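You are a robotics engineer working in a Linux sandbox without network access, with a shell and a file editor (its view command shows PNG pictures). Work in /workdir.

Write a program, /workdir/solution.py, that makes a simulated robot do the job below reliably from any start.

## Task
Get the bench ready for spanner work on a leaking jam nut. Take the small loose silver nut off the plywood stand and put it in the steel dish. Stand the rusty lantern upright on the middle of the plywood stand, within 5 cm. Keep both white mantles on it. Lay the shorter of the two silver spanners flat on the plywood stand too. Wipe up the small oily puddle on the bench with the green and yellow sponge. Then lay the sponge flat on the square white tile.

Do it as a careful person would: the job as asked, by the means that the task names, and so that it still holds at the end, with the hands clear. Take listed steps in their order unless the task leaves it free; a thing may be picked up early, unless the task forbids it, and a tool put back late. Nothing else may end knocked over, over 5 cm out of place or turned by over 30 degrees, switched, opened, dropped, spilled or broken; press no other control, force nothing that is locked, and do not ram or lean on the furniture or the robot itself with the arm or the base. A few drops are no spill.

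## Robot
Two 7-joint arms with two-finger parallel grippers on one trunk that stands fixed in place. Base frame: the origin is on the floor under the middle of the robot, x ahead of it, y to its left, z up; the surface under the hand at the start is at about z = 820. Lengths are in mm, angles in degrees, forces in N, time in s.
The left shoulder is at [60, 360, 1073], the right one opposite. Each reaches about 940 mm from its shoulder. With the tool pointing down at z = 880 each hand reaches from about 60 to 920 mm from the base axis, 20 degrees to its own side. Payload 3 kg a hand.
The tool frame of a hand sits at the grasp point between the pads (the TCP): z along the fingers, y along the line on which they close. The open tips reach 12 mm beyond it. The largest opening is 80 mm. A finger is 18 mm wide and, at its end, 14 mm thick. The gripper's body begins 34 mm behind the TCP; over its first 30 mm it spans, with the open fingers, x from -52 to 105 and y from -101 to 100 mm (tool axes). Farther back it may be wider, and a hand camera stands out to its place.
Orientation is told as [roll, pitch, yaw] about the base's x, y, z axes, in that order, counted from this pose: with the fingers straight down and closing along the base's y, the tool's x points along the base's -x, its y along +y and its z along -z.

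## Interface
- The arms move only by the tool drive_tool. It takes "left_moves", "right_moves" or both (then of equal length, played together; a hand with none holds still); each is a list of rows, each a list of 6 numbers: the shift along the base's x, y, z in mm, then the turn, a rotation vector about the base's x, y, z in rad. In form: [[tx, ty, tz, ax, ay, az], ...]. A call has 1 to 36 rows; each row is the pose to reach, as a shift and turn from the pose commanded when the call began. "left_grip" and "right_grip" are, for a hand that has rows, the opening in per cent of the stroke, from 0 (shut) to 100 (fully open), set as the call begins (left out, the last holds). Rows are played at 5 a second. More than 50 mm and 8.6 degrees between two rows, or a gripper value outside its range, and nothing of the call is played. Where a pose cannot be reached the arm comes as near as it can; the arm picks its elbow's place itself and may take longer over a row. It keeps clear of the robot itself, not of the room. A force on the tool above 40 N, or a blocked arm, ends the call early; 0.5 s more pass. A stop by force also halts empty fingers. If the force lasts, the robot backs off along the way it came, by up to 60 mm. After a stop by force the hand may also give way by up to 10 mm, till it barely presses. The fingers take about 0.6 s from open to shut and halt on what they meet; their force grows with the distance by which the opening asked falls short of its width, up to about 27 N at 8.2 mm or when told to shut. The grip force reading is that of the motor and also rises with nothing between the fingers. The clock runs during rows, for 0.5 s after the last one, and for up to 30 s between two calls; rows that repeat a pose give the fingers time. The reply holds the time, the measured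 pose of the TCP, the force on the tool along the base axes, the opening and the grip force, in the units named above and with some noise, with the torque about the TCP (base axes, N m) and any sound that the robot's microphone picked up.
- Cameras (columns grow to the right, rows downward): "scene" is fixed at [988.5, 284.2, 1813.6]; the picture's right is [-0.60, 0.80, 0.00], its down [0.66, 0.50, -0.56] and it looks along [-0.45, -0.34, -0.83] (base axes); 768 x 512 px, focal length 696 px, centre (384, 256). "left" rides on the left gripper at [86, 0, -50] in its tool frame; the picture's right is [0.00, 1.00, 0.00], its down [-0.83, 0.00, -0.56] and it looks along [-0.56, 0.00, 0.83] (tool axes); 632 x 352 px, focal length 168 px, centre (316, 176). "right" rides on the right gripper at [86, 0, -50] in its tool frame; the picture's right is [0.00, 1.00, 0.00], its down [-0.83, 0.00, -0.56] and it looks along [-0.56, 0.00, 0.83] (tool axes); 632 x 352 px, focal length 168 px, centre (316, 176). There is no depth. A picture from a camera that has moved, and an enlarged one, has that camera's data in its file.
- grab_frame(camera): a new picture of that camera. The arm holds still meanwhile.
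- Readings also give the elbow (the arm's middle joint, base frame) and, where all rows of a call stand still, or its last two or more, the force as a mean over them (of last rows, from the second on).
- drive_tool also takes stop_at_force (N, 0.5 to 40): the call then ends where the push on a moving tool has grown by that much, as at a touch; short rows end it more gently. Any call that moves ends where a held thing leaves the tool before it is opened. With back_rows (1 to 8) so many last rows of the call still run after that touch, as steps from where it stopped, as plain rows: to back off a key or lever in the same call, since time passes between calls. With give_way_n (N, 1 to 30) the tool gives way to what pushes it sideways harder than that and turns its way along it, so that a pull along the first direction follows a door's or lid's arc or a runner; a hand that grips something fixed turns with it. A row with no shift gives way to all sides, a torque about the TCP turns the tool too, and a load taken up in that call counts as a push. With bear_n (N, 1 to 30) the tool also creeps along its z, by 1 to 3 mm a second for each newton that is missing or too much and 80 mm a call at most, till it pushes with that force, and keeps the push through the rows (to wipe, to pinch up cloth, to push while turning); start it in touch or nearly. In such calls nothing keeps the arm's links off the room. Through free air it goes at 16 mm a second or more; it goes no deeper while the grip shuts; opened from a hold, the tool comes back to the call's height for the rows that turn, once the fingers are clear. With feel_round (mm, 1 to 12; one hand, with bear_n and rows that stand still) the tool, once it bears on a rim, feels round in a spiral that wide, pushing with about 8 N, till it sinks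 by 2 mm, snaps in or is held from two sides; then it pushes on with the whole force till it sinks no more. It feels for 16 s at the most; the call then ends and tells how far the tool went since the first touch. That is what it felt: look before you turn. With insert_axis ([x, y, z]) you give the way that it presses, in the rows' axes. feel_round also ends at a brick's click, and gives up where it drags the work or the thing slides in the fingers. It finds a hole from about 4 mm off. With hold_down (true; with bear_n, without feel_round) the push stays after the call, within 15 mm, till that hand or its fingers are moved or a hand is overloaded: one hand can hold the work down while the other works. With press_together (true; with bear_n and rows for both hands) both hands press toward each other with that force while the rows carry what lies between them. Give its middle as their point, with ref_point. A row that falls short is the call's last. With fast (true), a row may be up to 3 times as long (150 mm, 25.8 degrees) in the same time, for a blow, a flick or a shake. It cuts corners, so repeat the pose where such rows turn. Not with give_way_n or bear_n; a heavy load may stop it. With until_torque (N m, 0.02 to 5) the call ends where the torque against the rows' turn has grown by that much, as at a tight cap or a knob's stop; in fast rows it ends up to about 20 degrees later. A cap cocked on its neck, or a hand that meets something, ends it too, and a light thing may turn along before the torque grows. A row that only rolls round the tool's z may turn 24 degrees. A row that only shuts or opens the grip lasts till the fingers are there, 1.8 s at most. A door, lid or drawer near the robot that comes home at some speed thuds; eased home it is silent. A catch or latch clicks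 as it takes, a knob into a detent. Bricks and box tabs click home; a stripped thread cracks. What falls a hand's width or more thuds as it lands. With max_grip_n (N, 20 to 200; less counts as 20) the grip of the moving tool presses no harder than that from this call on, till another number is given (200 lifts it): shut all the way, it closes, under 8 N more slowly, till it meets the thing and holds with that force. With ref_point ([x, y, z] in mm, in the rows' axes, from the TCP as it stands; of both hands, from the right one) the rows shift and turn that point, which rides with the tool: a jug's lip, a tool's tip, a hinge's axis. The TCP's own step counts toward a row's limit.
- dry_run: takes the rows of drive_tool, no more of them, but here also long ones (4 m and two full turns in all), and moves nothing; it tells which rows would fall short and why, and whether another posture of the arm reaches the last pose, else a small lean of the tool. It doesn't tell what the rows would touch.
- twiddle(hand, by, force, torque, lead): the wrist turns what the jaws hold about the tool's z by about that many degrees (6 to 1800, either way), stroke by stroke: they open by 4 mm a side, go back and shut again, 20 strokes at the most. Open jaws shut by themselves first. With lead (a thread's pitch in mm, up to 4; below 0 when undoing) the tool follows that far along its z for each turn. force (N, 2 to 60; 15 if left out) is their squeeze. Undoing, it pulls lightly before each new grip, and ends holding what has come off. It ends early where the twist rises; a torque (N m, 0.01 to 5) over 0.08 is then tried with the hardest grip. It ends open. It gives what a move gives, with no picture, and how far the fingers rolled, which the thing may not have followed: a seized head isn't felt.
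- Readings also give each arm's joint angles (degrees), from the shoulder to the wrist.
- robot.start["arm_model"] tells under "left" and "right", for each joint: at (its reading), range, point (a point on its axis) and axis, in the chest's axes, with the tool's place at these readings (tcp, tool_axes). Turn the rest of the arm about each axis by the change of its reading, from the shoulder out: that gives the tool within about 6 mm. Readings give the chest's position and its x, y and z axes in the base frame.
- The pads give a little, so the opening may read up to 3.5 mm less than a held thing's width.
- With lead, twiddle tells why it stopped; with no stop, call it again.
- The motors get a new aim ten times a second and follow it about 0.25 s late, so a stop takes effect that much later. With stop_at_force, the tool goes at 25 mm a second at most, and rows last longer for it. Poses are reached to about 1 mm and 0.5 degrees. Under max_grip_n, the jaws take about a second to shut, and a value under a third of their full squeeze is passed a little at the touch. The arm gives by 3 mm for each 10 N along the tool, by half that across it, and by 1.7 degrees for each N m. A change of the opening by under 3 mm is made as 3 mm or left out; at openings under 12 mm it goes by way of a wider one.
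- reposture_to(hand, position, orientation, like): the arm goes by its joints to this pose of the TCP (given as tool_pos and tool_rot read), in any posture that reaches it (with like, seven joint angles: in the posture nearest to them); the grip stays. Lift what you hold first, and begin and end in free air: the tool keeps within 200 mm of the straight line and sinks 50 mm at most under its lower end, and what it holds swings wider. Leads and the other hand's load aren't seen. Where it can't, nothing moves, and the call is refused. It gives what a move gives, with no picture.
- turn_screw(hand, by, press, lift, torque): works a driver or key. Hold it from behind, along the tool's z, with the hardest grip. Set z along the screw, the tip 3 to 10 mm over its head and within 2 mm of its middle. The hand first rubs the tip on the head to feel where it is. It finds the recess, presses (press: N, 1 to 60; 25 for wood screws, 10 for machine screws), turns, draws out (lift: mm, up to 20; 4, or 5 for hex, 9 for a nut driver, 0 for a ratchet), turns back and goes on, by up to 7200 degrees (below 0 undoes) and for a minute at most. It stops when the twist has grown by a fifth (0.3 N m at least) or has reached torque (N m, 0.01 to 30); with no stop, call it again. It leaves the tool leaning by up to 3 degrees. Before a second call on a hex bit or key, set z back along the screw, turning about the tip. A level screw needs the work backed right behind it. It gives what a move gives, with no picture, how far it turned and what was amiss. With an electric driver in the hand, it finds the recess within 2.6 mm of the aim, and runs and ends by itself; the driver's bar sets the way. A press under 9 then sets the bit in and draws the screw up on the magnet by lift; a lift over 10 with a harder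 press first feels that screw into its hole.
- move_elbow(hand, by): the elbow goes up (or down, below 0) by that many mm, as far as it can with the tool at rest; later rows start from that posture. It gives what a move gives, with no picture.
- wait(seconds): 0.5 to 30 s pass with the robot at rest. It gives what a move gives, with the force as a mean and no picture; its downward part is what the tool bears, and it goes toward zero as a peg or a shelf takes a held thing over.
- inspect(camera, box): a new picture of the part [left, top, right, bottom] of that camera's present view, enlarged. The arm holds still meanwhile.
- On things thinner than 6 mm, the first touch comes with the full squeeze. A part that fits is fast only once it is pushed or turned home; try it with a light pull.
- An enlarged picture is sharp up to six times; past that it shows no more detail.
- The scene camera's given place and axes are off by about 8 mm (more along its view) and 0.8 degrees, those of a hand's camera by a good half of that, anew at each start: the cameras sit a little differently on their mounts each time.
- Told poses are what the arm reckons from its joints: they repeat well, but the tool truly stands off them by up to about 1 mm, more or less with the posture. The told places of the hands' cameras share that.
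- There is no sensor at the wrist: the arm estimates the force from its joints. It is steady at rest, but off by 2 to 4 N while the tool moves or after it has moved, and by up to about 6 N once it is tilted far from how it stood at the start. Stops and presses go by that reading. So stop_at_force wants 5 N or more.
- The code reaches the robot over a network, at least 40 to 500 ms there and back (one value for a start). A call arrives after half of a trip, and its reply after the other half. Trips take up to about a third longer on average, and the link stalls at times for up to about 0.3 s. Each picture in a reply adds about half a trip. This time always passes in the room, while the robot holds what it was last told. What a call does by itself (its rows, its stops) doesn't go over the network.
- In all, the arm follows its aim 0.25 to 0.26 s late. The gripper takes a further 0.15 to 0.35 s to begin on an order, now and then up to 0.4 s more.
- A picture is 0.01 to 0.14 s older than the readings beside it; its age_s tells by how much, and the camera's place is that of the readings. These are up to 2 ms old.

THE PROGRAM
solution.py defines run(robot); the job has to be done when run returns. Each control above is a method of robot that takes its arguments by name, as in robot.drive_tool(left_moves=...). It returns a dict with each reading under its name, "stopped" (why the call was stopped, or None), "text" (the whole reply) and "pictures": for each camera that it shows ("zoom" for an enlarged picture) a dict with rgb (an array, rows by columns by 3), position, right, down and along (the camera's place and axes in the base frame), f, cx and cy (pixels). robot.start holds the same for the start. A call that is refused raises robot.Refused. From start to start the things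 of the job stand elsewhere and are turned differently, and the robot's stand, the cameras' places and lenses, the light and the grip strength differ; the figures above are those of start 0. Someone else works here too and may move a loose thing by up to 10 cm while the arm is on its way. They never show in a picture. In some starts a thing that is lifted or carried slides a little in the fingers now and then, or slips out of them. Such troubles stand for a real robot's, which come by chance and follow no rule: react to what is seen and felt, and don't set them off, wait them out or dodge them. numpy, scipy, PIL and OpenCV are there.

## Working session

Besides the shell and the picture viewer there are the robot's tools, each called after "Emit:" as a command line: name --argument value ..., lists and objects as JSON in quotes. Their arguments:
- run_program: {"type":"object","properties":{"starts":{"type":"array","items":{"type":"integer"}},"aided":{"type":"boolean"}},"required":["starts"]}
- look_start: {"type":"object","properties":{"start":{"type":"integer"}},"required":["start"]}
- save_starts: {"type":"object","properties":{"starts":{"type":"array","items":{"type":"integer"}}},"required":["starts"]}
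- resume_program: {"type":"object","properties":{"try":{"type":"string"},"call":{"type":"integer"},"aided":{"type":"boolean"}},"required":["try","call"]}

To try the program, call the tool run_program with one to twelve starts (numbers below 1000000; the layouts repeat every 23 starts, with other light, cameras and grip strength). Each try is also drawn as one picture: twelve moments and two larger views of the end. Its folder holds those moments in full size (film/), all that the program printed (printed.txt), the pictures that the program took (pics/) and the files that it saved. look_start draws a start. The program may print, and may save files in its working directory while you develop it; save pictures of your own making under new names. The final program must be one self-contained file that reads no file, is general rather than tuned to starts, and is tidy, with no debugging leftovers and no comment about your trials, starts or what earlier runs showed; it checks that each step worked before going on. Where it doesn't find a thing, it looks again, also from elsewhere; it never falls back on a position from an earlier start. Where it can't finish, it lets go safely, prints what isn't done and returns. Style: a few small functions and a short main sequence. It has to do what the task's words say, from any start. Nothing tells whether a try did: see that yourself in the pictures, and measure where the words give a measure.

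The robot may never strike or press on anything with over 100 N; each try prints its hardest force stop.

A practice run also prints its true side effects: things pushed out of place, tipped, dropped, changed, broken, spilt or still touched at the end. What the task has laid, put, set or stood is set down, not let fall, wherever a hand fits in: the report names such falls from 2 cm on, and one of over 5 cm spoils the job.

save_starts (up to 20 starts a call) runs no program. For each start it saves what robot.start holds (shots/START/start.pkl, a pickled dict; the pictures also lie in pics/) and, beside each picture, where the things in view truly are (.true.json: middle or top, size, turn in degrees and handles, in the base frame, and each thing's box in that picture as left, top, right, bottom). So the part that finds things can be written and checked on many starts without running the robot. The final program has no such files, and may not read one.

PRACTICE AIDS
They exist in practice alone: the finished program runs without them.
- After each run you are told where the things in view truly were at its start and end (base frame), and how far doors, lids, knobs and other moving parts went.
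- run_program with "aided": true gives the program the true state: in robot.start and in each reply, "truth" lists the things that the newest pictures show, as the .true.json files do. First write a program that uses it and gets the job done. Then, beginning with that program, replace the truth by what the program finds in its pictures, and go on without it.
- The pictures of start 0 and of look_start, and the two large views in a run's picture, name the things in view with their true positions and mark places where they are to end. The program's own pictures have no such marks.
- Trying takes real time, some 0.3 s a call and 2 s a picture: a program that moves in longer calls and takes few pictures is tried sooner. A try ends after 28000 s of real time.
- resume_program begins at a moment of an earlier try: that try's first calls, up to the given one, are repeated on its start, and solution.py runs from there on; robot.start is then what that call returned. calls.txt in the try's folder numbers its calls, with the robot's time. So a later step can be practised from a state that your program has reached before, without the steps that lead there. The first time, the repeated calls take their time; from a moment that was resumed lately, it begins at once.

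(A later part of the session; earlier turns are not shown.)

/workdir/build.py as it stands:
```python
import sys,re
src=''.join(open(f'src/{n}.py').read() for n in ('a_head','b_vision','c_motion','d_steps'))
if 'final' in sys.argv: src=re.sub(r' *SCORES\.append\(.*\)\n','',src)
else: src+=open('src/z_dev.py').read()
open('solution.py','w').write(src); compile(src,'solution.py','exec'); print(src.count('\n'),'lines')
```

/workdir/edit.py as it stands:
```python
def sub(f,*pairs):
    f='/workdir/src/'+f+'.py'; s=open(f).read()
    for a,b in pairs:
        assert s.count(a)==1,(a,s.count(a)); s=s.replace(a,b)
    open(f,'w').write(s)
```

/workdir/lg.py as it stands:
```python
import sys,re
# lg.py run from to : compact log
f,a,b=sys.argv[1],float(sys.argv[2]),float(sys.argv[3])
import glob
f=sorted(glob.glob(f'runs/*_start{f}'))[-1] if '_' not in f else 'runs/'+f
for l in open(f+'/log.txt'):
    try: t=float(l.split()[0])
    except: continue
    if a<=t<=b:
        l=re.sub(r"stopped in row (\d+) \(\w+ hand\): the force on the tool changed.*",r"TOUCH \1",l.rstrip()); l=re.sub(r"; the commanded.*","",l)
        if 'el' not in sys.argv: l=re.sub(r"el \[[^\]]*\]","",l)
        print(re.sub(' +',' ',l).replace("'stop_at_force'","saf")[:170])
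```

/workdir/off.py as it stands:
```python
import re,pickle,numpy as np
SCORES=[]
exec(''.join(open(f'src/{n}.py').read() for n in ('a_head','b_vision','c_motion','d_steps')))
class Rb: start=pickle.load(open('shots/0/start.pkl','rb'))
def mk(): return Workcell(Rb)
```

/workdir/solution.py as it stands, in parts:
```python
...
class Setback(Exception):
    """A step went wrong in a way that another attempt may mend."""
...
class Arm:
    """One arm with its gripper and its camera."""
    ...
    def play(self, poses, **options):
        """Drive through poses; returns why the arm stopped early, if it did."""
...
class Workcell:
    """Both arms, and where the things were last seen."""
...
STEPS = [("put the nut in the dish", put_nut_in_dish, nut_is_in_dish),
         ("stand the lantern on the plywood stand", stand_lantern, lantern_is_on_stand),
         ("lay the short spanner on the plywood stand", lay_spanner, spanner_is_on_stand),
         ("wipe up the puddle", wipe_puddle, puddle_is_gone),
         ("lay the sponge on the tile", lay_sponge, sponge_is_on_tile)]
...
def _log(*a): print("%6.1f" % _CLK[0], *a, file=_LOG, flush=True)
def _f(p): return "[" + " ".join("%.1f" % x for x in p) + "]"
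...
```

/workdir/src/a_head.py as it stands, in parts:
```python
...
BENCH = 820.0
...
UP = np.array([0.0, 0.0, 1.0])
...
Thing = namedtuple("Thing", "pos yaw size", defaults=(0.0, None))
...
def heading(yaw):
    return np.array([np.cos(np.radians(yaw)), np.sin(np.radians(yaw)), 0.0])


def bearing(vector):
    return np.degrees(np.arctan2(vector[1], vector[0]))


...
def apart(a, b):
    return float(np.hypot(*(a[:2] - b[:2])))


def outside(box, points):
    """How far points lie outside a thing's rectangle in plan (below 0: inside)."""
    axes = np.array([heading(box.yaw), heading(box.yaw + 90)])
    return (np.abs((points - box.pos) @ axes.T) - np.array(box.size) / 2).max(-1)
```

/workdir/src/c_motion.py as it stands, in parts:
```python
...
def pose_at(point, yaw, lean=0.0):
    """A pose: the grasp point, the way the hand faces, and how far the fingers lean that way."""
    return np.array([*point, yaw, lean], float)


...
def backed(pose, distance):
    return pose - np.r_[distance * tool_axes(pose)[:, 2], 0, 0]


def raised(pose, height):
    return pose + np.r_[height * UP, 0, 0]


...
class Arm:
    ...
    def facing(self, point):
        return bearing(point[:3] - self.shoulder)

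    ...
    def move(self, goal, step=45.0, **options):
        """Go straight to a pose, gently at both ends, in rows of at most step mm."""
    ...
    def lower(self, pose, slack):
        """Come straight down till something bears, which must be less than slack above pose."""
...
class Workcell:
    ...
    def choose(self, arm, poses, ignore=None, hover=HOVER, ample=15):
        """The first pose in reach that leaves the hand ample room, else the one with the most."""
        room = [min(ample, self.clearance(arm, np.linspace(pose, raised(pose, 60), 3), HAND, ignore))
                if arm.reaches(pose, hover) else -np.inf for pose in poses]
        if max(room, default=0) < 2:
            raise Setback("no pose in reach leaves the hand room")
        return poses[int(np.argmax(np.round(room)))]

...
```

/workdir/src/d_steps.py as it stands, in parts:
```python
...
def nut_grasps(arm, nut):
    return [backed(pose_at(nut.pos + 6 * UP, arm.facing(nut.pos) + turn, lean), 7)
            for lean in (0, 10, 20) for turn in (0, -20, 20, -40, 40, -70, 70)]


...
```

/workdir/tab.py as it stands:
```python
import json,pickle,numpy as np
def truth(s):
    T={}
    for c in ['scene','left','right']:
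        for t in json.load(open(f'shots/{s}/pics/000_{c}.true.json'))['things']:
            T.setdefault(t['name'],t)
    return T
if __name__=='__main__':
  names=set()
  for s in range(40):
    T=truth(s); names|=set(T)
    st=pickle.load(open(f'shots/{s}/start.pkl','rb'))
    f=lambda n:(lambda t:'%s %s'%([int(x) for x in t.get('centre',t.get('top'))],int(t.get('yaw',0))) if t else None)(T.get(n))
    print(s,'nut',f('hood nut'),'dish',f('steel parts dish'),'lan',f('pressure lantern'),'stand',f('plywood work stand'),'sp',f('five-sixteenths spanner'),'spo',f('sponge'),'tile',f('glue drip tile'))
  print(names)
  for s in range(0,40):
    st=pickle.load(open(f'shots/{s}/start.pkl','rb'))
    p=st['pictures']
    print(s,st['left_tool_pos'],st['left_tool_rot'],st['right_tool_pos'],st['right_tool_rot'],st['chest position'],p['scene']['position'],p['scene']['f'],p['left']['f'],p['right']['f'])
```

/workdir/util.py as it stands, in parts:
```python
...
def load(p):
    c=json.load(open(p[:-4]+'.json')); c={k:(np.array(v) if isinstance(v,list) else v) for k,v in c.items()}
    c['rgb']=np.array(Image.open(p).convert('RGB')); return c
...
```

```bash
cd /workdir && for s in 3 7 2; do echo == $s; python lg.py $s 0 400 | grep -A42 DROPPED | cut -c1-150; done; python -c "
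import pickle
d=pickle.load(open('shots/0/start.pkl','rb'))
for j in d['arm_model']['right']['joints'] if 'joints' in d['arm_model']['right'] else d['arm_model']['right'].items(): print(j)
"
```

```text
== 3
 34.6 DROPPED at [569.1 -166.1 930.5 12.1 0.2]
 34.6 SETBACK dropped on purpose
 36.7 r n7 [568.6 -166.0 1040.8 12.1 -0.1] op 40.3 gf 0.1 F [2.0 0.4 -1.3] 
 36.7 choose 3 [469.0 -312.0 848.0 6.7 0.0] room 38
 38.9 r n7 [469.4 -312.1 987.4 6.8 0.1] op 40.3 gf 0.0 F [2.7 2.3 0.1] 
 38.9 look 6 right [469.0 -312.0 850.0] 110
 38.9 see_dish [470.8 -312.9 820.0] yaw 0.0 [] [0.76] 0.1s
 38.9 choose 3 [470.8 -312.9 848.0 6.5 0.0] room 38
 38.9 look 7 right [470.8 -312.9 848.0] 70
 38.9 nut_is_in_dish False [0.76] 7.8s
 42.9 r n13 [399.4 -149.6 1330.7 0.1 -0.0] op 40.3 gf 0.0 F [2.9 -0.4 0.1] 
 42.9 look 8 right [744.8 32.4 890.0] 210
 42.9 see_nut [586.5 -131.1 820.0] yaw 0.0 [] [0.55] 0.1s
 42.9 choose 3 [470.8 -312.9 848.0 6.5 0.0] room 38
 42.9 choose 21 [584.1 -131.2 832.6 3.5 20.0] room 8
 46.5 r n13 [536.4 -134.4 963.9 3.7 19.9] op 40.3 gf 0.1 F [2.1 0.2 0.8] 
 46.5 look 9 right [586.5 -131.1 825.0] 60
 46.5 see_nut [590.4 -133.1 820.0] yaw 0.0 [] [0.4] 0.1s
 46.5 choose 21 [588.1 -133.3 832.6 3.2 20.0] room 4
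 47.8 r n1 [540.2 -136.1 964.2 3.2 20.2] op 40.3 gf 0.1 F [1.7 0.3 -0.7] 
 49.8 r n7 [588.5 -132.9 871.8 3.1 19.8] op 40.3 gf 0.0 F [1.7 0.8 0.5] 
 54.5 r n21 {saf: 6} [588.2 -132.7 834.6 3.1 19.8] op 40.3 gf 0.2 F [1.9 1.0 1.4] TOUCH 20
 55.3 r n1 [588.1 -132.8 835.4 2.6 20.2] op 40.3 gf 0.1 F [1.9 0.8 -0.4] 
 56.6 r n1 {'right_grip': 0.0} [588.1 -132.8 835.3 2.6 20.2] op 0.0 gf 20.7 F [2.0 0.9 -0.4] 
 56.6 SETBACK the fingers missed the nut
 58.1 r n1 {'right_grip': 50.0} [587.3 -133.7 835.7 2.6 20.2] op 39.9 gf 0.1 F [2.1 1.2 -1.0] 
 60.1 r n7 [550.2 -136.0 938.9 2.6 20.2] op 39.9 gf 0.1 F [3.0 1.2 -1.6] 
 60.1 choose 3 [470.8 -312.9 848.0 6.5 0.0] room 38
 62.4 r n7 [470.2 -312.3 988.3 6.9 -0.1] op 39.9 gf 0.0 F [2.3 1.7 -0.4] 
 62.4 look 10 right [470.8 -312.9 850.0] 110
 62.4 see_dish [470.5 -312.9 820.0] yaw 0.0 [] [0.79] 0.2s
 62.4 choose 3 [470.5 -312.9 848.0 6.5 0.0] room 38
 62.4 look 11 right [470.5 -312.9 848.0] 70
 62.4 nut_is_in_dish False [0.79] 6.9s
 66.4 r n13 [399.8 -149.4 1330.3 0.1 0.3] op 39.9 gf 0.1 F [1.9 -0.2 -0.8] 
 66.4 look 12 right [744.8 32.4 890.0] 210
 66.4 see_nut None [] 0.1s
 66.4 look 13 right [337.5 -400.0 825.0] 180.0
 66.4 see_nut None [] 0.1s
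 66.4 look 14 right [337.5 -130.0 825.0] 180.0
 66.4 see_nut [225.8 -163.6 820.0] yaw 0.0 [] [0.17 0.13 0.32 0.34] 0.2s
 66.4 choose 3 [470.5 -312.9 848.0 6.5 0.0] room 38
 66.4 choose 21 [225.8 -163.6 833.0 49.8 0.0] room 23
== 7
 36.9 DROPPED at [513.3 -166.2 930.5 15.9 0.2]
 36.9 SETBACK dropped on purpose
 39.2 r n7 [513.0 -166.1 1040.1 15.9 -0.1] op 40.3 gf 0.0 F [-0.5 0.1 -0.4] 
 39.2 choose 3 [375.0 -294.0 848.0 11.8 0.0] room 38
 41.5 r n7 [374.8 -293.8 988.0 11.7 0.1] op 40.3 gf 0.1 F [-1.0 -0.3 1.3] 
 41.5 look 5 right [375.0 -294.0 850.0] 110
 41.5 see_dish [375.0 -291.9 820.0] yaw 0.0 [] [0.79] 0.2s
 41.5 choose 3 [375.0 -291.9 848.0 12.2 0.0] room 38
 41.5 look 6 right [375.0 -291.9 848.0] 70
 41.5 nut_is_in_dish False [0.79] 8.4s
 46.4 r n13 [400.2 -149.9 1330.4 0.4 -0.0] op 40.3 gf 0.1 F [-0.9 -0.6 0.0] 
 46.4 look 7 right [697.5 28.0 890.0] 210
 46.4 see_nut [541.9 -142.0 820.0] yaw 0.0 [] [0.51] 0.1s
 46.4 choose 3 [375.0 -291.9 848.0 12.2 0.0] room 38
 46.4 choose 21 [539.6 -142.1 832.6 4.3 20.0] room 7
 50.6 r n13 [491.5 -145.7 963.6 4.0 19.8] op 40.3 gf 0.0 F [-1.3 1.1 0.5] 
 50.6 look 8 right [541.9 -142.0 825.0] 60
 50.6 see_nut [541.3 -140.7 820.0] yaw 0.0 [] [0.4] 0.1s
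 50.6 choose 21 [538.9 -140.9 832.6 4.5 20.0] room 7
 53.5 r n7 [539.0 -141.6 872.6 4.4 20.3] op 40.3 gf 0.0 F [-2.7 -1.4 1.4] 
 58.6 r n22 {saf: 6} [539.2 -140.9 833.8 4.7 19.9] op 40.3 gf 0.0 F [0.3 1.7 -0.7] TOUCH 21
 59.6 r n1 [539.1 -140.6 834.7 4.7 19.9] op 40.3 gf 0.0 F [0.6 1.8 -1.4] 
 61.3 r n1 {'right_grip': 0.0} [539.2 -140.7 834.7 4.7 19.9] op 0.0 gf 27.3 F [0.4 1.3 -0.9] 
 61.3 SETBACK the fingers missed the nut
 62.8 r n1 {'right_grip': 50.0} [539.3 -140.7 834.7 4.7 19.9] op 40.0 gf 0.1 F [0.4 1.2 -0.9] 
 65.1 r n7 [501.7 -144.2 938.4 4.8 19.9] op 40.0 gf 0.1 F [0.8 -0.6 -1.1] 
 65.1 choose 3 [375.0 -291.9 848.0 12.2 0.0] room 38
 67.3 r n7 [374.3 -291.6 988.0 12.2 0.1] op 40.0 gf 0.0 F [0.4 1.5 0.6] 
 67.3 look 9 right [375.0 -291.9 850.0] 110
 67.3 see_dish [375.0 -291.9 820.0] yaw 0.0 [] [0.79] 0.2s
 67.3 choose 3 [375.0 -291.9 848.0 12.2 0.0] room 38
 67.3 look 10 right [375.0 -291.9 848.0] 70
 67.3 nut_is_in_dish False [0.79] 7.5s
 72.2 r n13 [400.1 -149.4 1329.8 0.2 0.1] op 40.0 gf 0.1 F [-0.7 1.2 1.6] 
 72.2 look 11 right [697.5 28.0 890.0] 210
 72.2 see_nut [548.0 -89.0 820.0] yaw 0.0 [] [0.54] 0.1s
 72.2 choose 3 [375.0 -291.9 848.0 12.2 0.0] room 38
 72.2 SETBACK no pose in reach leaves the hand room
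 72.2 choose 3 [375.0 -291.9 848.0 12.2 0.0] room 38
 76.4 r n13 [375.3 -292.0 988.7 11.8 -0.2] op 40.0 gf 0.0 F [-0.8 2.0 1.4] 
 76.4 look 12 right [375.0 -291.9 850.0] 110
 76.4 see_dish [374.7 -291.9 820.0] yaw 0.0 [] [0.8] 0.2s
 76.4 choose 3 [374.7 -291.9 848.0 12.2 0.0] room 38
== 2
 34.9 DROPPED at [526.1 -132.4 929.7 19.8 1.5]
 34.9 SETBACK dropped on purpose
 35.8 r n1 {'right_grip': 50.0} [526.3 -132.6 929.4 19.8 1.5] op 41.5 gf 0.1 F [1.0 0.7 -1.5] 
 37.9 r n7 [524.1 -134.0 1040.3 19.8 1.5] op 41.5 gf 0.1 F [1.0 0.9 -1.2] 
 37.9 choose 3 [441.0 -230.0 848.0 18.8 0.0] room 38
 39.6 r n5 [440.5 -229.9 987.5 18.7 0.1] op 41.5 gf 0.1 F [3.1 2.5 0.2] 
 39.6 look 5 right [441.0 -230.0 850.0] 110
 39.6 see_dish [442.5 -230.6 820.0] yaw 0.0 [] [0.74] 0.2s
 39.6 choose 3 [442.5 -230.6 848.0 18.7 0.0] room 38
 39.6 look 6 right [442.5 -230.6 848.0] 70
 39.6 nut_is_in_dish False [0.74] 7.1s
 43.6 r n12 [400.1 -149.9 1329.8 -0.1 -0.4] op 41.5 gf 0.1 F [0.9 -1.6 -0.8] 
 43.6 look 7 right [694.7 82.7 890.0] 210
 43.6 see_nut None [] 0.1s
 43.6 look 8 right [337.5 -400.0 825.0] 180.0
 43.6 see_nut None [] 0.1s
 43.6 look 9 right [337.5 -130.0 825.0] 180.0
 43.6 see_nut [220.3 -160.1 820.0] yaw 0.0 [] [0.23 0.27 0.34] 0.2s
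 43.6 choose 3 [442.5 -230.6 848.0 18.7 0.0] room 38
 43.6 choose 21 [220.3 -160.1 833.0 51.3 0.0] room 23
 48.4 r n14 [220.3 -159.7 973.0 51.2 0.0] op 41.5 gf 0.1 F [1.2 1.3 0.2] 
 48.4 look 10 right [220.3 -160.1 825.0] 60
 48.4 see_nut None [] 0.1s
 48.4 look 11 right [220.3 -160.1 825.0] 180
 48.4 see_nut None [] 0.1s
 52.8 r n15 [520.2 -110.1 1289.8 -0.1 14.9] op 41.5 gf 0.1 F [0.1 0.3 -0.8] 
 52.8 look 12 right [694.7 82.7 890.0] 210
 52.8 see_nut None [] 0.1s
 52.8 look 13 right [650.0 -364.0 825.0] 176.0
 52.8 see_nut None [] 0.1s
 52.8 look 14 right [650.0 -100.0 825.0] 176.0
 52.8 see_nut [535.9 -114.0 820.0] yaw 0.0 [] [0.24 0.64] 0.1s
 52.8 SETBACK no pose in reach leaves the hand room
 52.8 choose 3 [442.5 -230.6 848.0 18.7 0.0] room 38
 56.8 r n11 [442.1 -230.7 988.0 19.0 0.1] op 41.5 gf 0.0 F [1.1 0.4 1.5] 
 56.8 look 15 right [442.5 -230.6 850.0] 110
 56.8 see_dish [442.2 -230.6 820.0] yaw 0.0 [] [0.77] 0.2s
 56.8 choose 3 [442.2 -230.6 848.0 18.7 0.0] room 38
 56.8 look 16 right [442.2 -230.6 848.0] 70
 56.8 nut_is_in_dish False [0.77] 8.5s
 60.5 r n11 [520.9 -110.1 1289.9 -0.3 15.1] op 41.5 gf 0.1 F [0.0 1.2 -2.1] 
 60.5 look 17 right [694.7 82.7 890.0] 210
 60.5 see_nut None [] 0.1s
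('at', [5.29, 1.77, 3.08, 99.9, -0.09, 78.35, 8.41])
('range', [[-164.0, 164.0], [-99.0, 99.0], [-164.0, 164.0], [6.0, 174.0], [-164.0, 164.0], [-33.0, 179.0], [-209.0, 119.0]])
('point', [[60.0, -360.0, 0.0], [60.0, -360.0, 0.0], [69.7, -359.1, 315.8], [151.3, -347.1, 313.3], [539.9, -290.0, 316.5], [539.9, -290.0, 316.5], [626.9, -277.1, 209.4]])
('axis', [[0.0, 0.0, 1.0], [-0.0923, 0.9957, 0.0], [0.0308, 0.0029, 0.9995], [-0.1455, 0.9894, 0.0017], [0.9689, 0.1428, -0.2022], [-0.1458, 0.9893, 0.0002], [-0.0003, 0.0001, -1.0]])
('slides', [False, False, False, False, False, False, False])
('tcp', [626.9, -277.1, 109.4])
('tool_axes', [[-1.0, 0.0004, 0.0003], [0.0004, 1.0, 0.0001], [-0.0003, 0.0001, -1.0]])
```

```bash
cd /workdir && cat > t12.py <<'E'
from off import *
from tab import truth
for s in range(23):
    T=truth(s); T.update({k:v for k,v in truth(s+23 if s<17 else s).items() if k not in T})
    def th(n,z,**k): t=T[n]; return Thing(np.array([*t.get('centre',t.get('top'))[:2],z],float),t.get('yaw',0),**k)
    st=th('plywood work stand',885,size=(340,260)); d=th('steel parts dish',820); n=th('hood nut',885)
    u=heading(bearing(n.pos-d.pos))
    print(s,d.pos[:2],n.pos[:2],[round(float(outside(st,d.pos+r*u))) for r in (110,135,160)])
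T=truth(0)
for k,v in T.items(): print(k,{a:b for a,b in v.items() if a!='box'})
E
python t12.py | cut -c1-200
```

```text
0 [ 389. -226.] [811.  37.] [112, 90, 67]
1 [ 353. -271.] [786. 157.] [166, 146, 127]
2 [ 443. -231.] [747. 121.] [78, 60, 42]
3 [ 471. -313.] [710.  41.] [113, 97, 81]
4 [ 450. -360.] [686.  81.] [142, 128, 114]
5 [ 465. -349.] [667. 151.] [147, 135, 123]
6 [ 458. -303.] [817.  13.] [106, 85, 65]
7 [ 375. -292.] [705.  10.] [139, 118, 98]
8 [ 428. -299.] [709.  77.] [150, 133, 116]
9 [ 494. -296.] [815.  -4.] [120, 100, 80]
10 [ 412. -335.] [758. 140.] [132, 113, 95]
11 [ 498. -274.] [866.  94.] [122, 103, 83]
12 [ 470. -378.] [840. -78.] [144, 123, 102]
13 [ 501. -278.] [799. 141.] [77, 61, 44]
14 [ 388. -319.] [632.  86.] [206, 190, 175]
15 [ 465. -274.] [750. -50.] [92, 71, 50]
16 [ 535. -362.] [820. 165.] [152, 131, 111]
17 [ 454. -491.] [814.  42.] [189, 170, 151]
18 [ 344. -324.] [657.  55.] [183, 165, 147]
19 [ 401. -295.] [770. 218.] [183, 167, 150]
20 [ 447. -267.] [765. 133.] [125, 108, 90]
21 [ 373. -398.] [712. 110.] [170, 154, 138]
22 [ 435. -440.] [787.  53.] [139, 120, 101]
hood nut {'name': 'hood nut', 'centre': [811.0, 37.0, 890.0], 'size': [19.0, 18.0, 10.0], 'yaw': 96.0, 'tilt': 0, 'foot_top_z': [885.0, 895.0]}
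steel parts dish {'name': 'steel parts dish', 'centre': [389.0, -226.0, 841.0], 'size': [150.0, 146.0, 42.0], 'yaw': -173.0, 'tilt': 0, 'foot_top_z': [820.0, 862.0]}
pressure lantern {'name': 'pressure lantern', 'centre': [440.0, 300.0, 987.0], 'size': [151.0, 171.0, 334.0], 'yaw': -90.0, 'tilt': 0, 'foot_top_z': [820.0, 1154.0]}
plywood work stand {'name': 'plywood work stand', 'top': [700.0, 81.0, 885.0], 'size': [310.0, 230.0], 'yaw': -84.0}
five-sixteenths spanner {'name': 'five-sixteenths spanner', 'centre': [359.0, -45.0, 822.0], 'size': [132.0, 17.0, 5.0], 'yaw': -36.0, 'tilt': 0, 'foot_top_z': [820.0, 825.0]}
sponge {'name': 'sponge', 'centre': [303.0, 89.0, 836.0], 'corners': [[348.0, 59.0, 837.0], [348.0, 119.0, 823.0], [258.0, 119.0, 849.0], [258.0, 59.0, 849.0]], 'top_z': 852.0}
glue drip tile {'name': 'glue drip tile', 'centre': [761.0, -286.0, 823.0], 'size': [90.0, 90.0, 6.0], 'yaw': -174.0, 'tilt': 0, 'foot_top_z': [820.0, 826.0]}
right mantle holder {'name': 'right mantle holder', 'centre': [451.0, 279.0, 1047.0], 'moves': 'turns', 'axis': [0.0, 0.0, -1.0], 'pivot': [451.0, 279.0, 1044.0], 'now': 0.0, 'shut_open': [0.0, 8.0]}
left mantle holder {'name': 'left mantle holder', 'centre': [451.0, 322.0, 1047.0], 'moves': 'turns', 'axis': [0.0, 0.0, -1.0], 'pivot': [451.0, 322.0, 1044.0], 'now': 0.0, 'shut_open': [0.0, 8.0]}
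lantern mantle {'name': 'lantern mantle', 'centre': [451.0, 281.0, 1023.0], 'size': [26.0, 20.0, 37.0], 'yaw': -90.0, 'tilt': 180, 'foot_top_z': [1004.0, 1042.0]}
looped generator tube {'name': 'looped generator tube', 'centre': [430.0, 296.0, 1004.0], 'size': [11.0, 30.0, 100.0], 'yaw': -90.0, 'tilt': 0, 'foot_top_z': [954.0, 1054.0]}
lantern bail {'name': 'lantern bail', 'centre': [470.0, 258.0, 938.0], 'handles': [[486.0, 231.0, 853.0]], 'moves': 'turns', 'axis': [-0.89, -0.46, 0.0], 'pivot': [450.0, 300.0, 1057.0], 'now': -0.0, 
fuel valve wheel {'name': 'fuel valve wheel', 'centre': [454.0, 224.0, 924.0], 'handles': [[454.0, 221.0, 924.0]], 'moves': 'turns', 'axis': [0.05, -1.0, 0.0], 'pivot': [454.0, 226.0, 924.0], 'now': 0
long gas lighter {'name': 'long gas lighter', 'centre': [636.0, -333.0, 829.0], 'size': [226.0, 27.0, 19.0], 'yaw': -90.0, 'tilt': 0, 'foot_top_z': [820.0, 839.0]}
lighter trigger {'name': 'lighter trigger', 'centre': [624.0, -309.0, 829.0], 'moves': 'slides', 'axis': [0.0, 1.0, 0.0], 'now': -0.0, 'shut_open': [0.0, 9.0]}
```

```bash
cd /workdir && python - <<'E'
from edit import sub
sub('d_steps',('''    return [backed(pose_at(nut.pos + 6 * UP, arm.facing(nut.pos) + turn, lean), 7)
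            for lean in (0, 10, 20) for turn in (0, -20, 20, -40, 40, -70, 70)]
''','''    """Upright if possible; on the bench also leaning back, which fits close beside the stand."""
    ways = list(product((0, 10, 20), (0, -20, 20, -40, 40, -70, 70)))
    if nut.pos[2] == BENCH:
        ways += product((-28,), range(-120, 190, 15))
    return [backed(pose_at(nut.pos + 6 * UP, arm.facing(nut.pos) + turn, lean), 7)
            for lean, turn in ways]
'''),('110 * heading(bearing','135 * heading(bearing'))
sub('c_motion',('''            arm.lower(pose, slack=4)
            arm.move(raised(arm.pose, 1.5))
''','''            arm.lower(pose, slack=5)
            arm.ease_off()
'''),('''    def set_opening(self''','''    def ease_off(self):
        """Rise till the fingertips no longer press on what they touched."""
        touch = self.pose[2]
        for _ in range(4):
            if self.pose[2] < touch + 0.6:
                self.move(raised(self.pose, 1.5))

    def set_opening(self'''))
E
cat > t13.py <<'E'
from off import *
from tab import truth
import sys
s=int(sys.argv[1])
T=truth(s); cell=mk(); R=cell.right
def th(n,z,**k): t=T[n]; return Thing(np.array([*t.get('centre',t.get('top'))[:2],z],float),t.get('yaw',0),**k)
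K=cell.known; K['stand']=th('plywood work stand',885,size=(340,260)); K['dish']=th('steel parts dish',820); K['lantern']=th('pressure lantern',820)
for x in range(760,380,-12):
    row=''
    for y in range(200,-340,-8):
        p=np.array([x,y,820.])
        if outside(K['stand'],p)<9: row+='#'; continue
        if apart(p,K['dish'].pos)<72: row+='o'; continue
        if apart(p,K['lantern'].pos)<80: row+='L'; continue
        try: q=cell.choose(R,nut_grasps(R,Thing(p)),'nut'); row+={0:'.',10:'1',20:'2',-28:'b'}[int(q[4])]
        except Setback: row+='X'
    print(x,row)
E
python t13.py 2; python t13.py 7
```

```text
760 #####################################bbbbbbb1.......................
748 #####################################bbbbbbb1.......................
736 #####################################Xbbbbbb1.......................
724 ######################################bbbbbb1.......................
712 ######################################bbbbbbb1......................
700 ######################################bbbbbbb1......................
688 ######################################bbbbbbb1......................
676 ######################################Xbbbbbb1......................
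664 ######################################Xbbbbbb1......................
652 #######################################bbbbbb1......................
640 #######################################bbbbbb1......................
628 #######################################bbbbbbbb.....................
616 #######################################bbbbbbbb1....bbbbbb..........
604 #######################################bbbbbbbbbbbbbbbbbbbbb.bbb....
592 #######################################bbbbbbbbbbbbbbbbbbbbbbbbbbbb.
580 #######################################bbbbbbbbbbbbbbbbbbbbbbbbbbbbb
568 #########################XXXXXXXXbbbbbbbbbbbb...bbbbbbbbbbbbbbbbbbbb
556 ##########XXXXXXXXXbbbbbbbbbbbbbbbbbbbbbbb......bbbbbbbbbbbbbbbbbbbb
544 XXXXXXXXXXXbbbbbbbbbbbbbbbbbbbbbbbbbbbbb.......bbbbbbbbbbbbbbbbbbbbb
532 XXXXXXXXXXbbbbbbbbbbbbbbbbbbbbbbbbbbbb.......bbbbbbbbbbbbbbbbbbbbbbb
520 XXXXXXXXXXbbbbbbbbbbbbbbbbbbbbbb1bbbbb......bbbbbbbbbbbbbbbbbbbbbbbb
508 XXXXXXXXXXbb1111111111111111.....bbbb.....bbbbbbbbbooooooobbbbbbbbbb
496 XXXXXXXXXXbbb....................bbb22bbbbbbbbbboooooooooooobbbbbbbb
484 XXXXXXXXbbbbb....................bbbbbbbbbbbbbbooooooooooooooobbbbbb
472 XXXXXXXbbbbbb.....................bbbbbbbbbbbbooooooooooooooooobbbbb
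460 XXXXXX222b11.....................bbbbbbbbbbbbbooooooooooooooooobbbbb
448 XXXX221111......................bbbbbbbbbbbbboooooooooooooooooobbbbb
436 XXXX221.........................bbbbbbbbbbbbboooooooooooooooooobbbbb
424 XXX2221.........................1bbbbbbbbbbbbbooooooooooooooooobbbbb
412 XXX2211.........................11bbbbbbbbbbbboooooooooooooooobbbbbb
400 XXX2211...........................11bbbbbbbbbbbooooooooooooooobbbbbb
388 XX22211.............................11bbbbbbbbbbbooooooooooo22bbbbbb
760 ###########################################Xbbbbbb1.................
748 ###########################################XXbbbbbb1................
736 ############################################Xbbbbbb1................
724 ############################################Xbbbbbb1................
712 ############################################Xbbbbbb1................
700 ############################################Xbbbbbb1................
688 ############################################Xbbbbbb1................
676 ############################################Xbbbbbb1................
664 #############################################bbbbbbb1...............
652 #############################################bbbbbbb1...............
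640 #############################################bbbbbbb1...............
628 #############################################bbbbbbb1...............
616 #############################################bbbbbbb1...............
604 #############################################bbbbbbb................
592 X#############################################bbbbbb1...............
580 X############################################bbbbb1b1...............
568 X##############################XXXXXXXbbbbbbbbbbbbb1................
556 X################XXXXXbbbbbbbbbbbbbbbbbbbbbbbbbbb1b1................
544 X#XXXXXXXXXXXXXXbbbbbbbbbbbbbbbbbbbbbbbbbbbbbbbbb..bbbbb.bbb.bbbbbbb
532 XXXXXXXXXXXXXXXXbbbbbbbbbbbbbbbbbbbbbbbbbbbbb1b.bbbbbbbbbbbbbbbbbbbb
520 XXXXXXXXXXXXXXXXbbbbbbbbbbbbbbbbbbbb1111111.....bbbbbbbbbbbbbbbbbbbb
508 XXXXXXXXXXXXXXXXX2bbbbb1111111111..............bbbbbbbbbbbbbbbbbbbbb
496 LXXXXXXXXXXXXXXXXbb...........................bbbbbbbbbbbbbbbbbbbbbb
484 LLLXXXXXXXXXXXXbbbb...........................bbbbbbbbbbbbbbbbbbbbbb
472 LLLXXXXXXXXXXXbbbbb.........................bbbbbbbbbbbbbbbbbbbbbbbb
460 LLLLXXXXXXX222bbb1........................bbbbbbbbbbbbbbbbbbbbbbbbbb
448 LLLLXXXXXX2211111........................bbbbbbbbbbbbbbbbbbbbbbbbbbb
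436 LLLLXXXXXX2211...........................bbbbbbbbbbbbbbbboooooooooob
424 LLLLXXXXXX2211...........................bbbbbbbbbbbbbbooooooooooooo
412 LLLLXXXXX2221............................bbbbbbbbbbbbboooooooooooooo
400 LLLXXXXXX2211............................bbbbbbbbbbbbboooooooooooooo
388 LLXXXXXX2221............................bbbbbbbbbbbbbooooooooooooooo
```

```bash
cd /workdir && cat > src/z_drop.py <<'E'


# ---- practice only: let a carried thing fall on the way
import random as _r
_r.seed(int(_t.time() * 1000))
_move = Arm.move
_wi = Workcell.__init__
_C = []
def _wi2(self, robot): _wi(self, robot); _C.append(self)
Workcell.__init__ = _wi2
DROP_GAP = None
def _move2(self, goal, step=45.0, **o):
    way = np.linalg.norm((goal - self.pose)[:2])
    if DROPS.get(self.held, 0) > 0 and way > 100 and self.side == "right" and not o:
        n = max(4, int(way / step * np.pi / 2) + 1)
        shares = (1 - np.cos(np.linspace(0, np.pi, n + 1)[1:])) / 2
        poses = self.pose + shares[:, None] * (goal - self.pose)
        k = int(np.searchsorted(shares, _r.uniform(*DROP_AT)))
        if DROP_GAP:
            gaps = outside(_C[0].known["stand"], poses[:, :3]); want = _r.uniform(*DROP_GAP)
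            if gaps.max() < want: return _move(self, goal, step, **o)
            k = int(np.abs(gaps - want).argmin())
        DROPS[self.held] -= 1
        self.play(poses[:k + 1])
        self.play(poses[[k, k]], right_grip=min(100, (self.opening + 25) / 0.8))
        _log("DROPPED at", _f(self.pose))
        raise Setback("dropped on purpose")
    return _move(self, goal, step, **o)
Arm.move = _move2
E
python build.py; cat src/z_drop.py >> solution.py; cat >> solution.py <<'E'
DROPS={"nut":1}; DROP_AT=(0.5,0.97); DROP_GAP=(18,50)
STEPS[:]=STEPS[:1]
E
```

```text
941 lines
```

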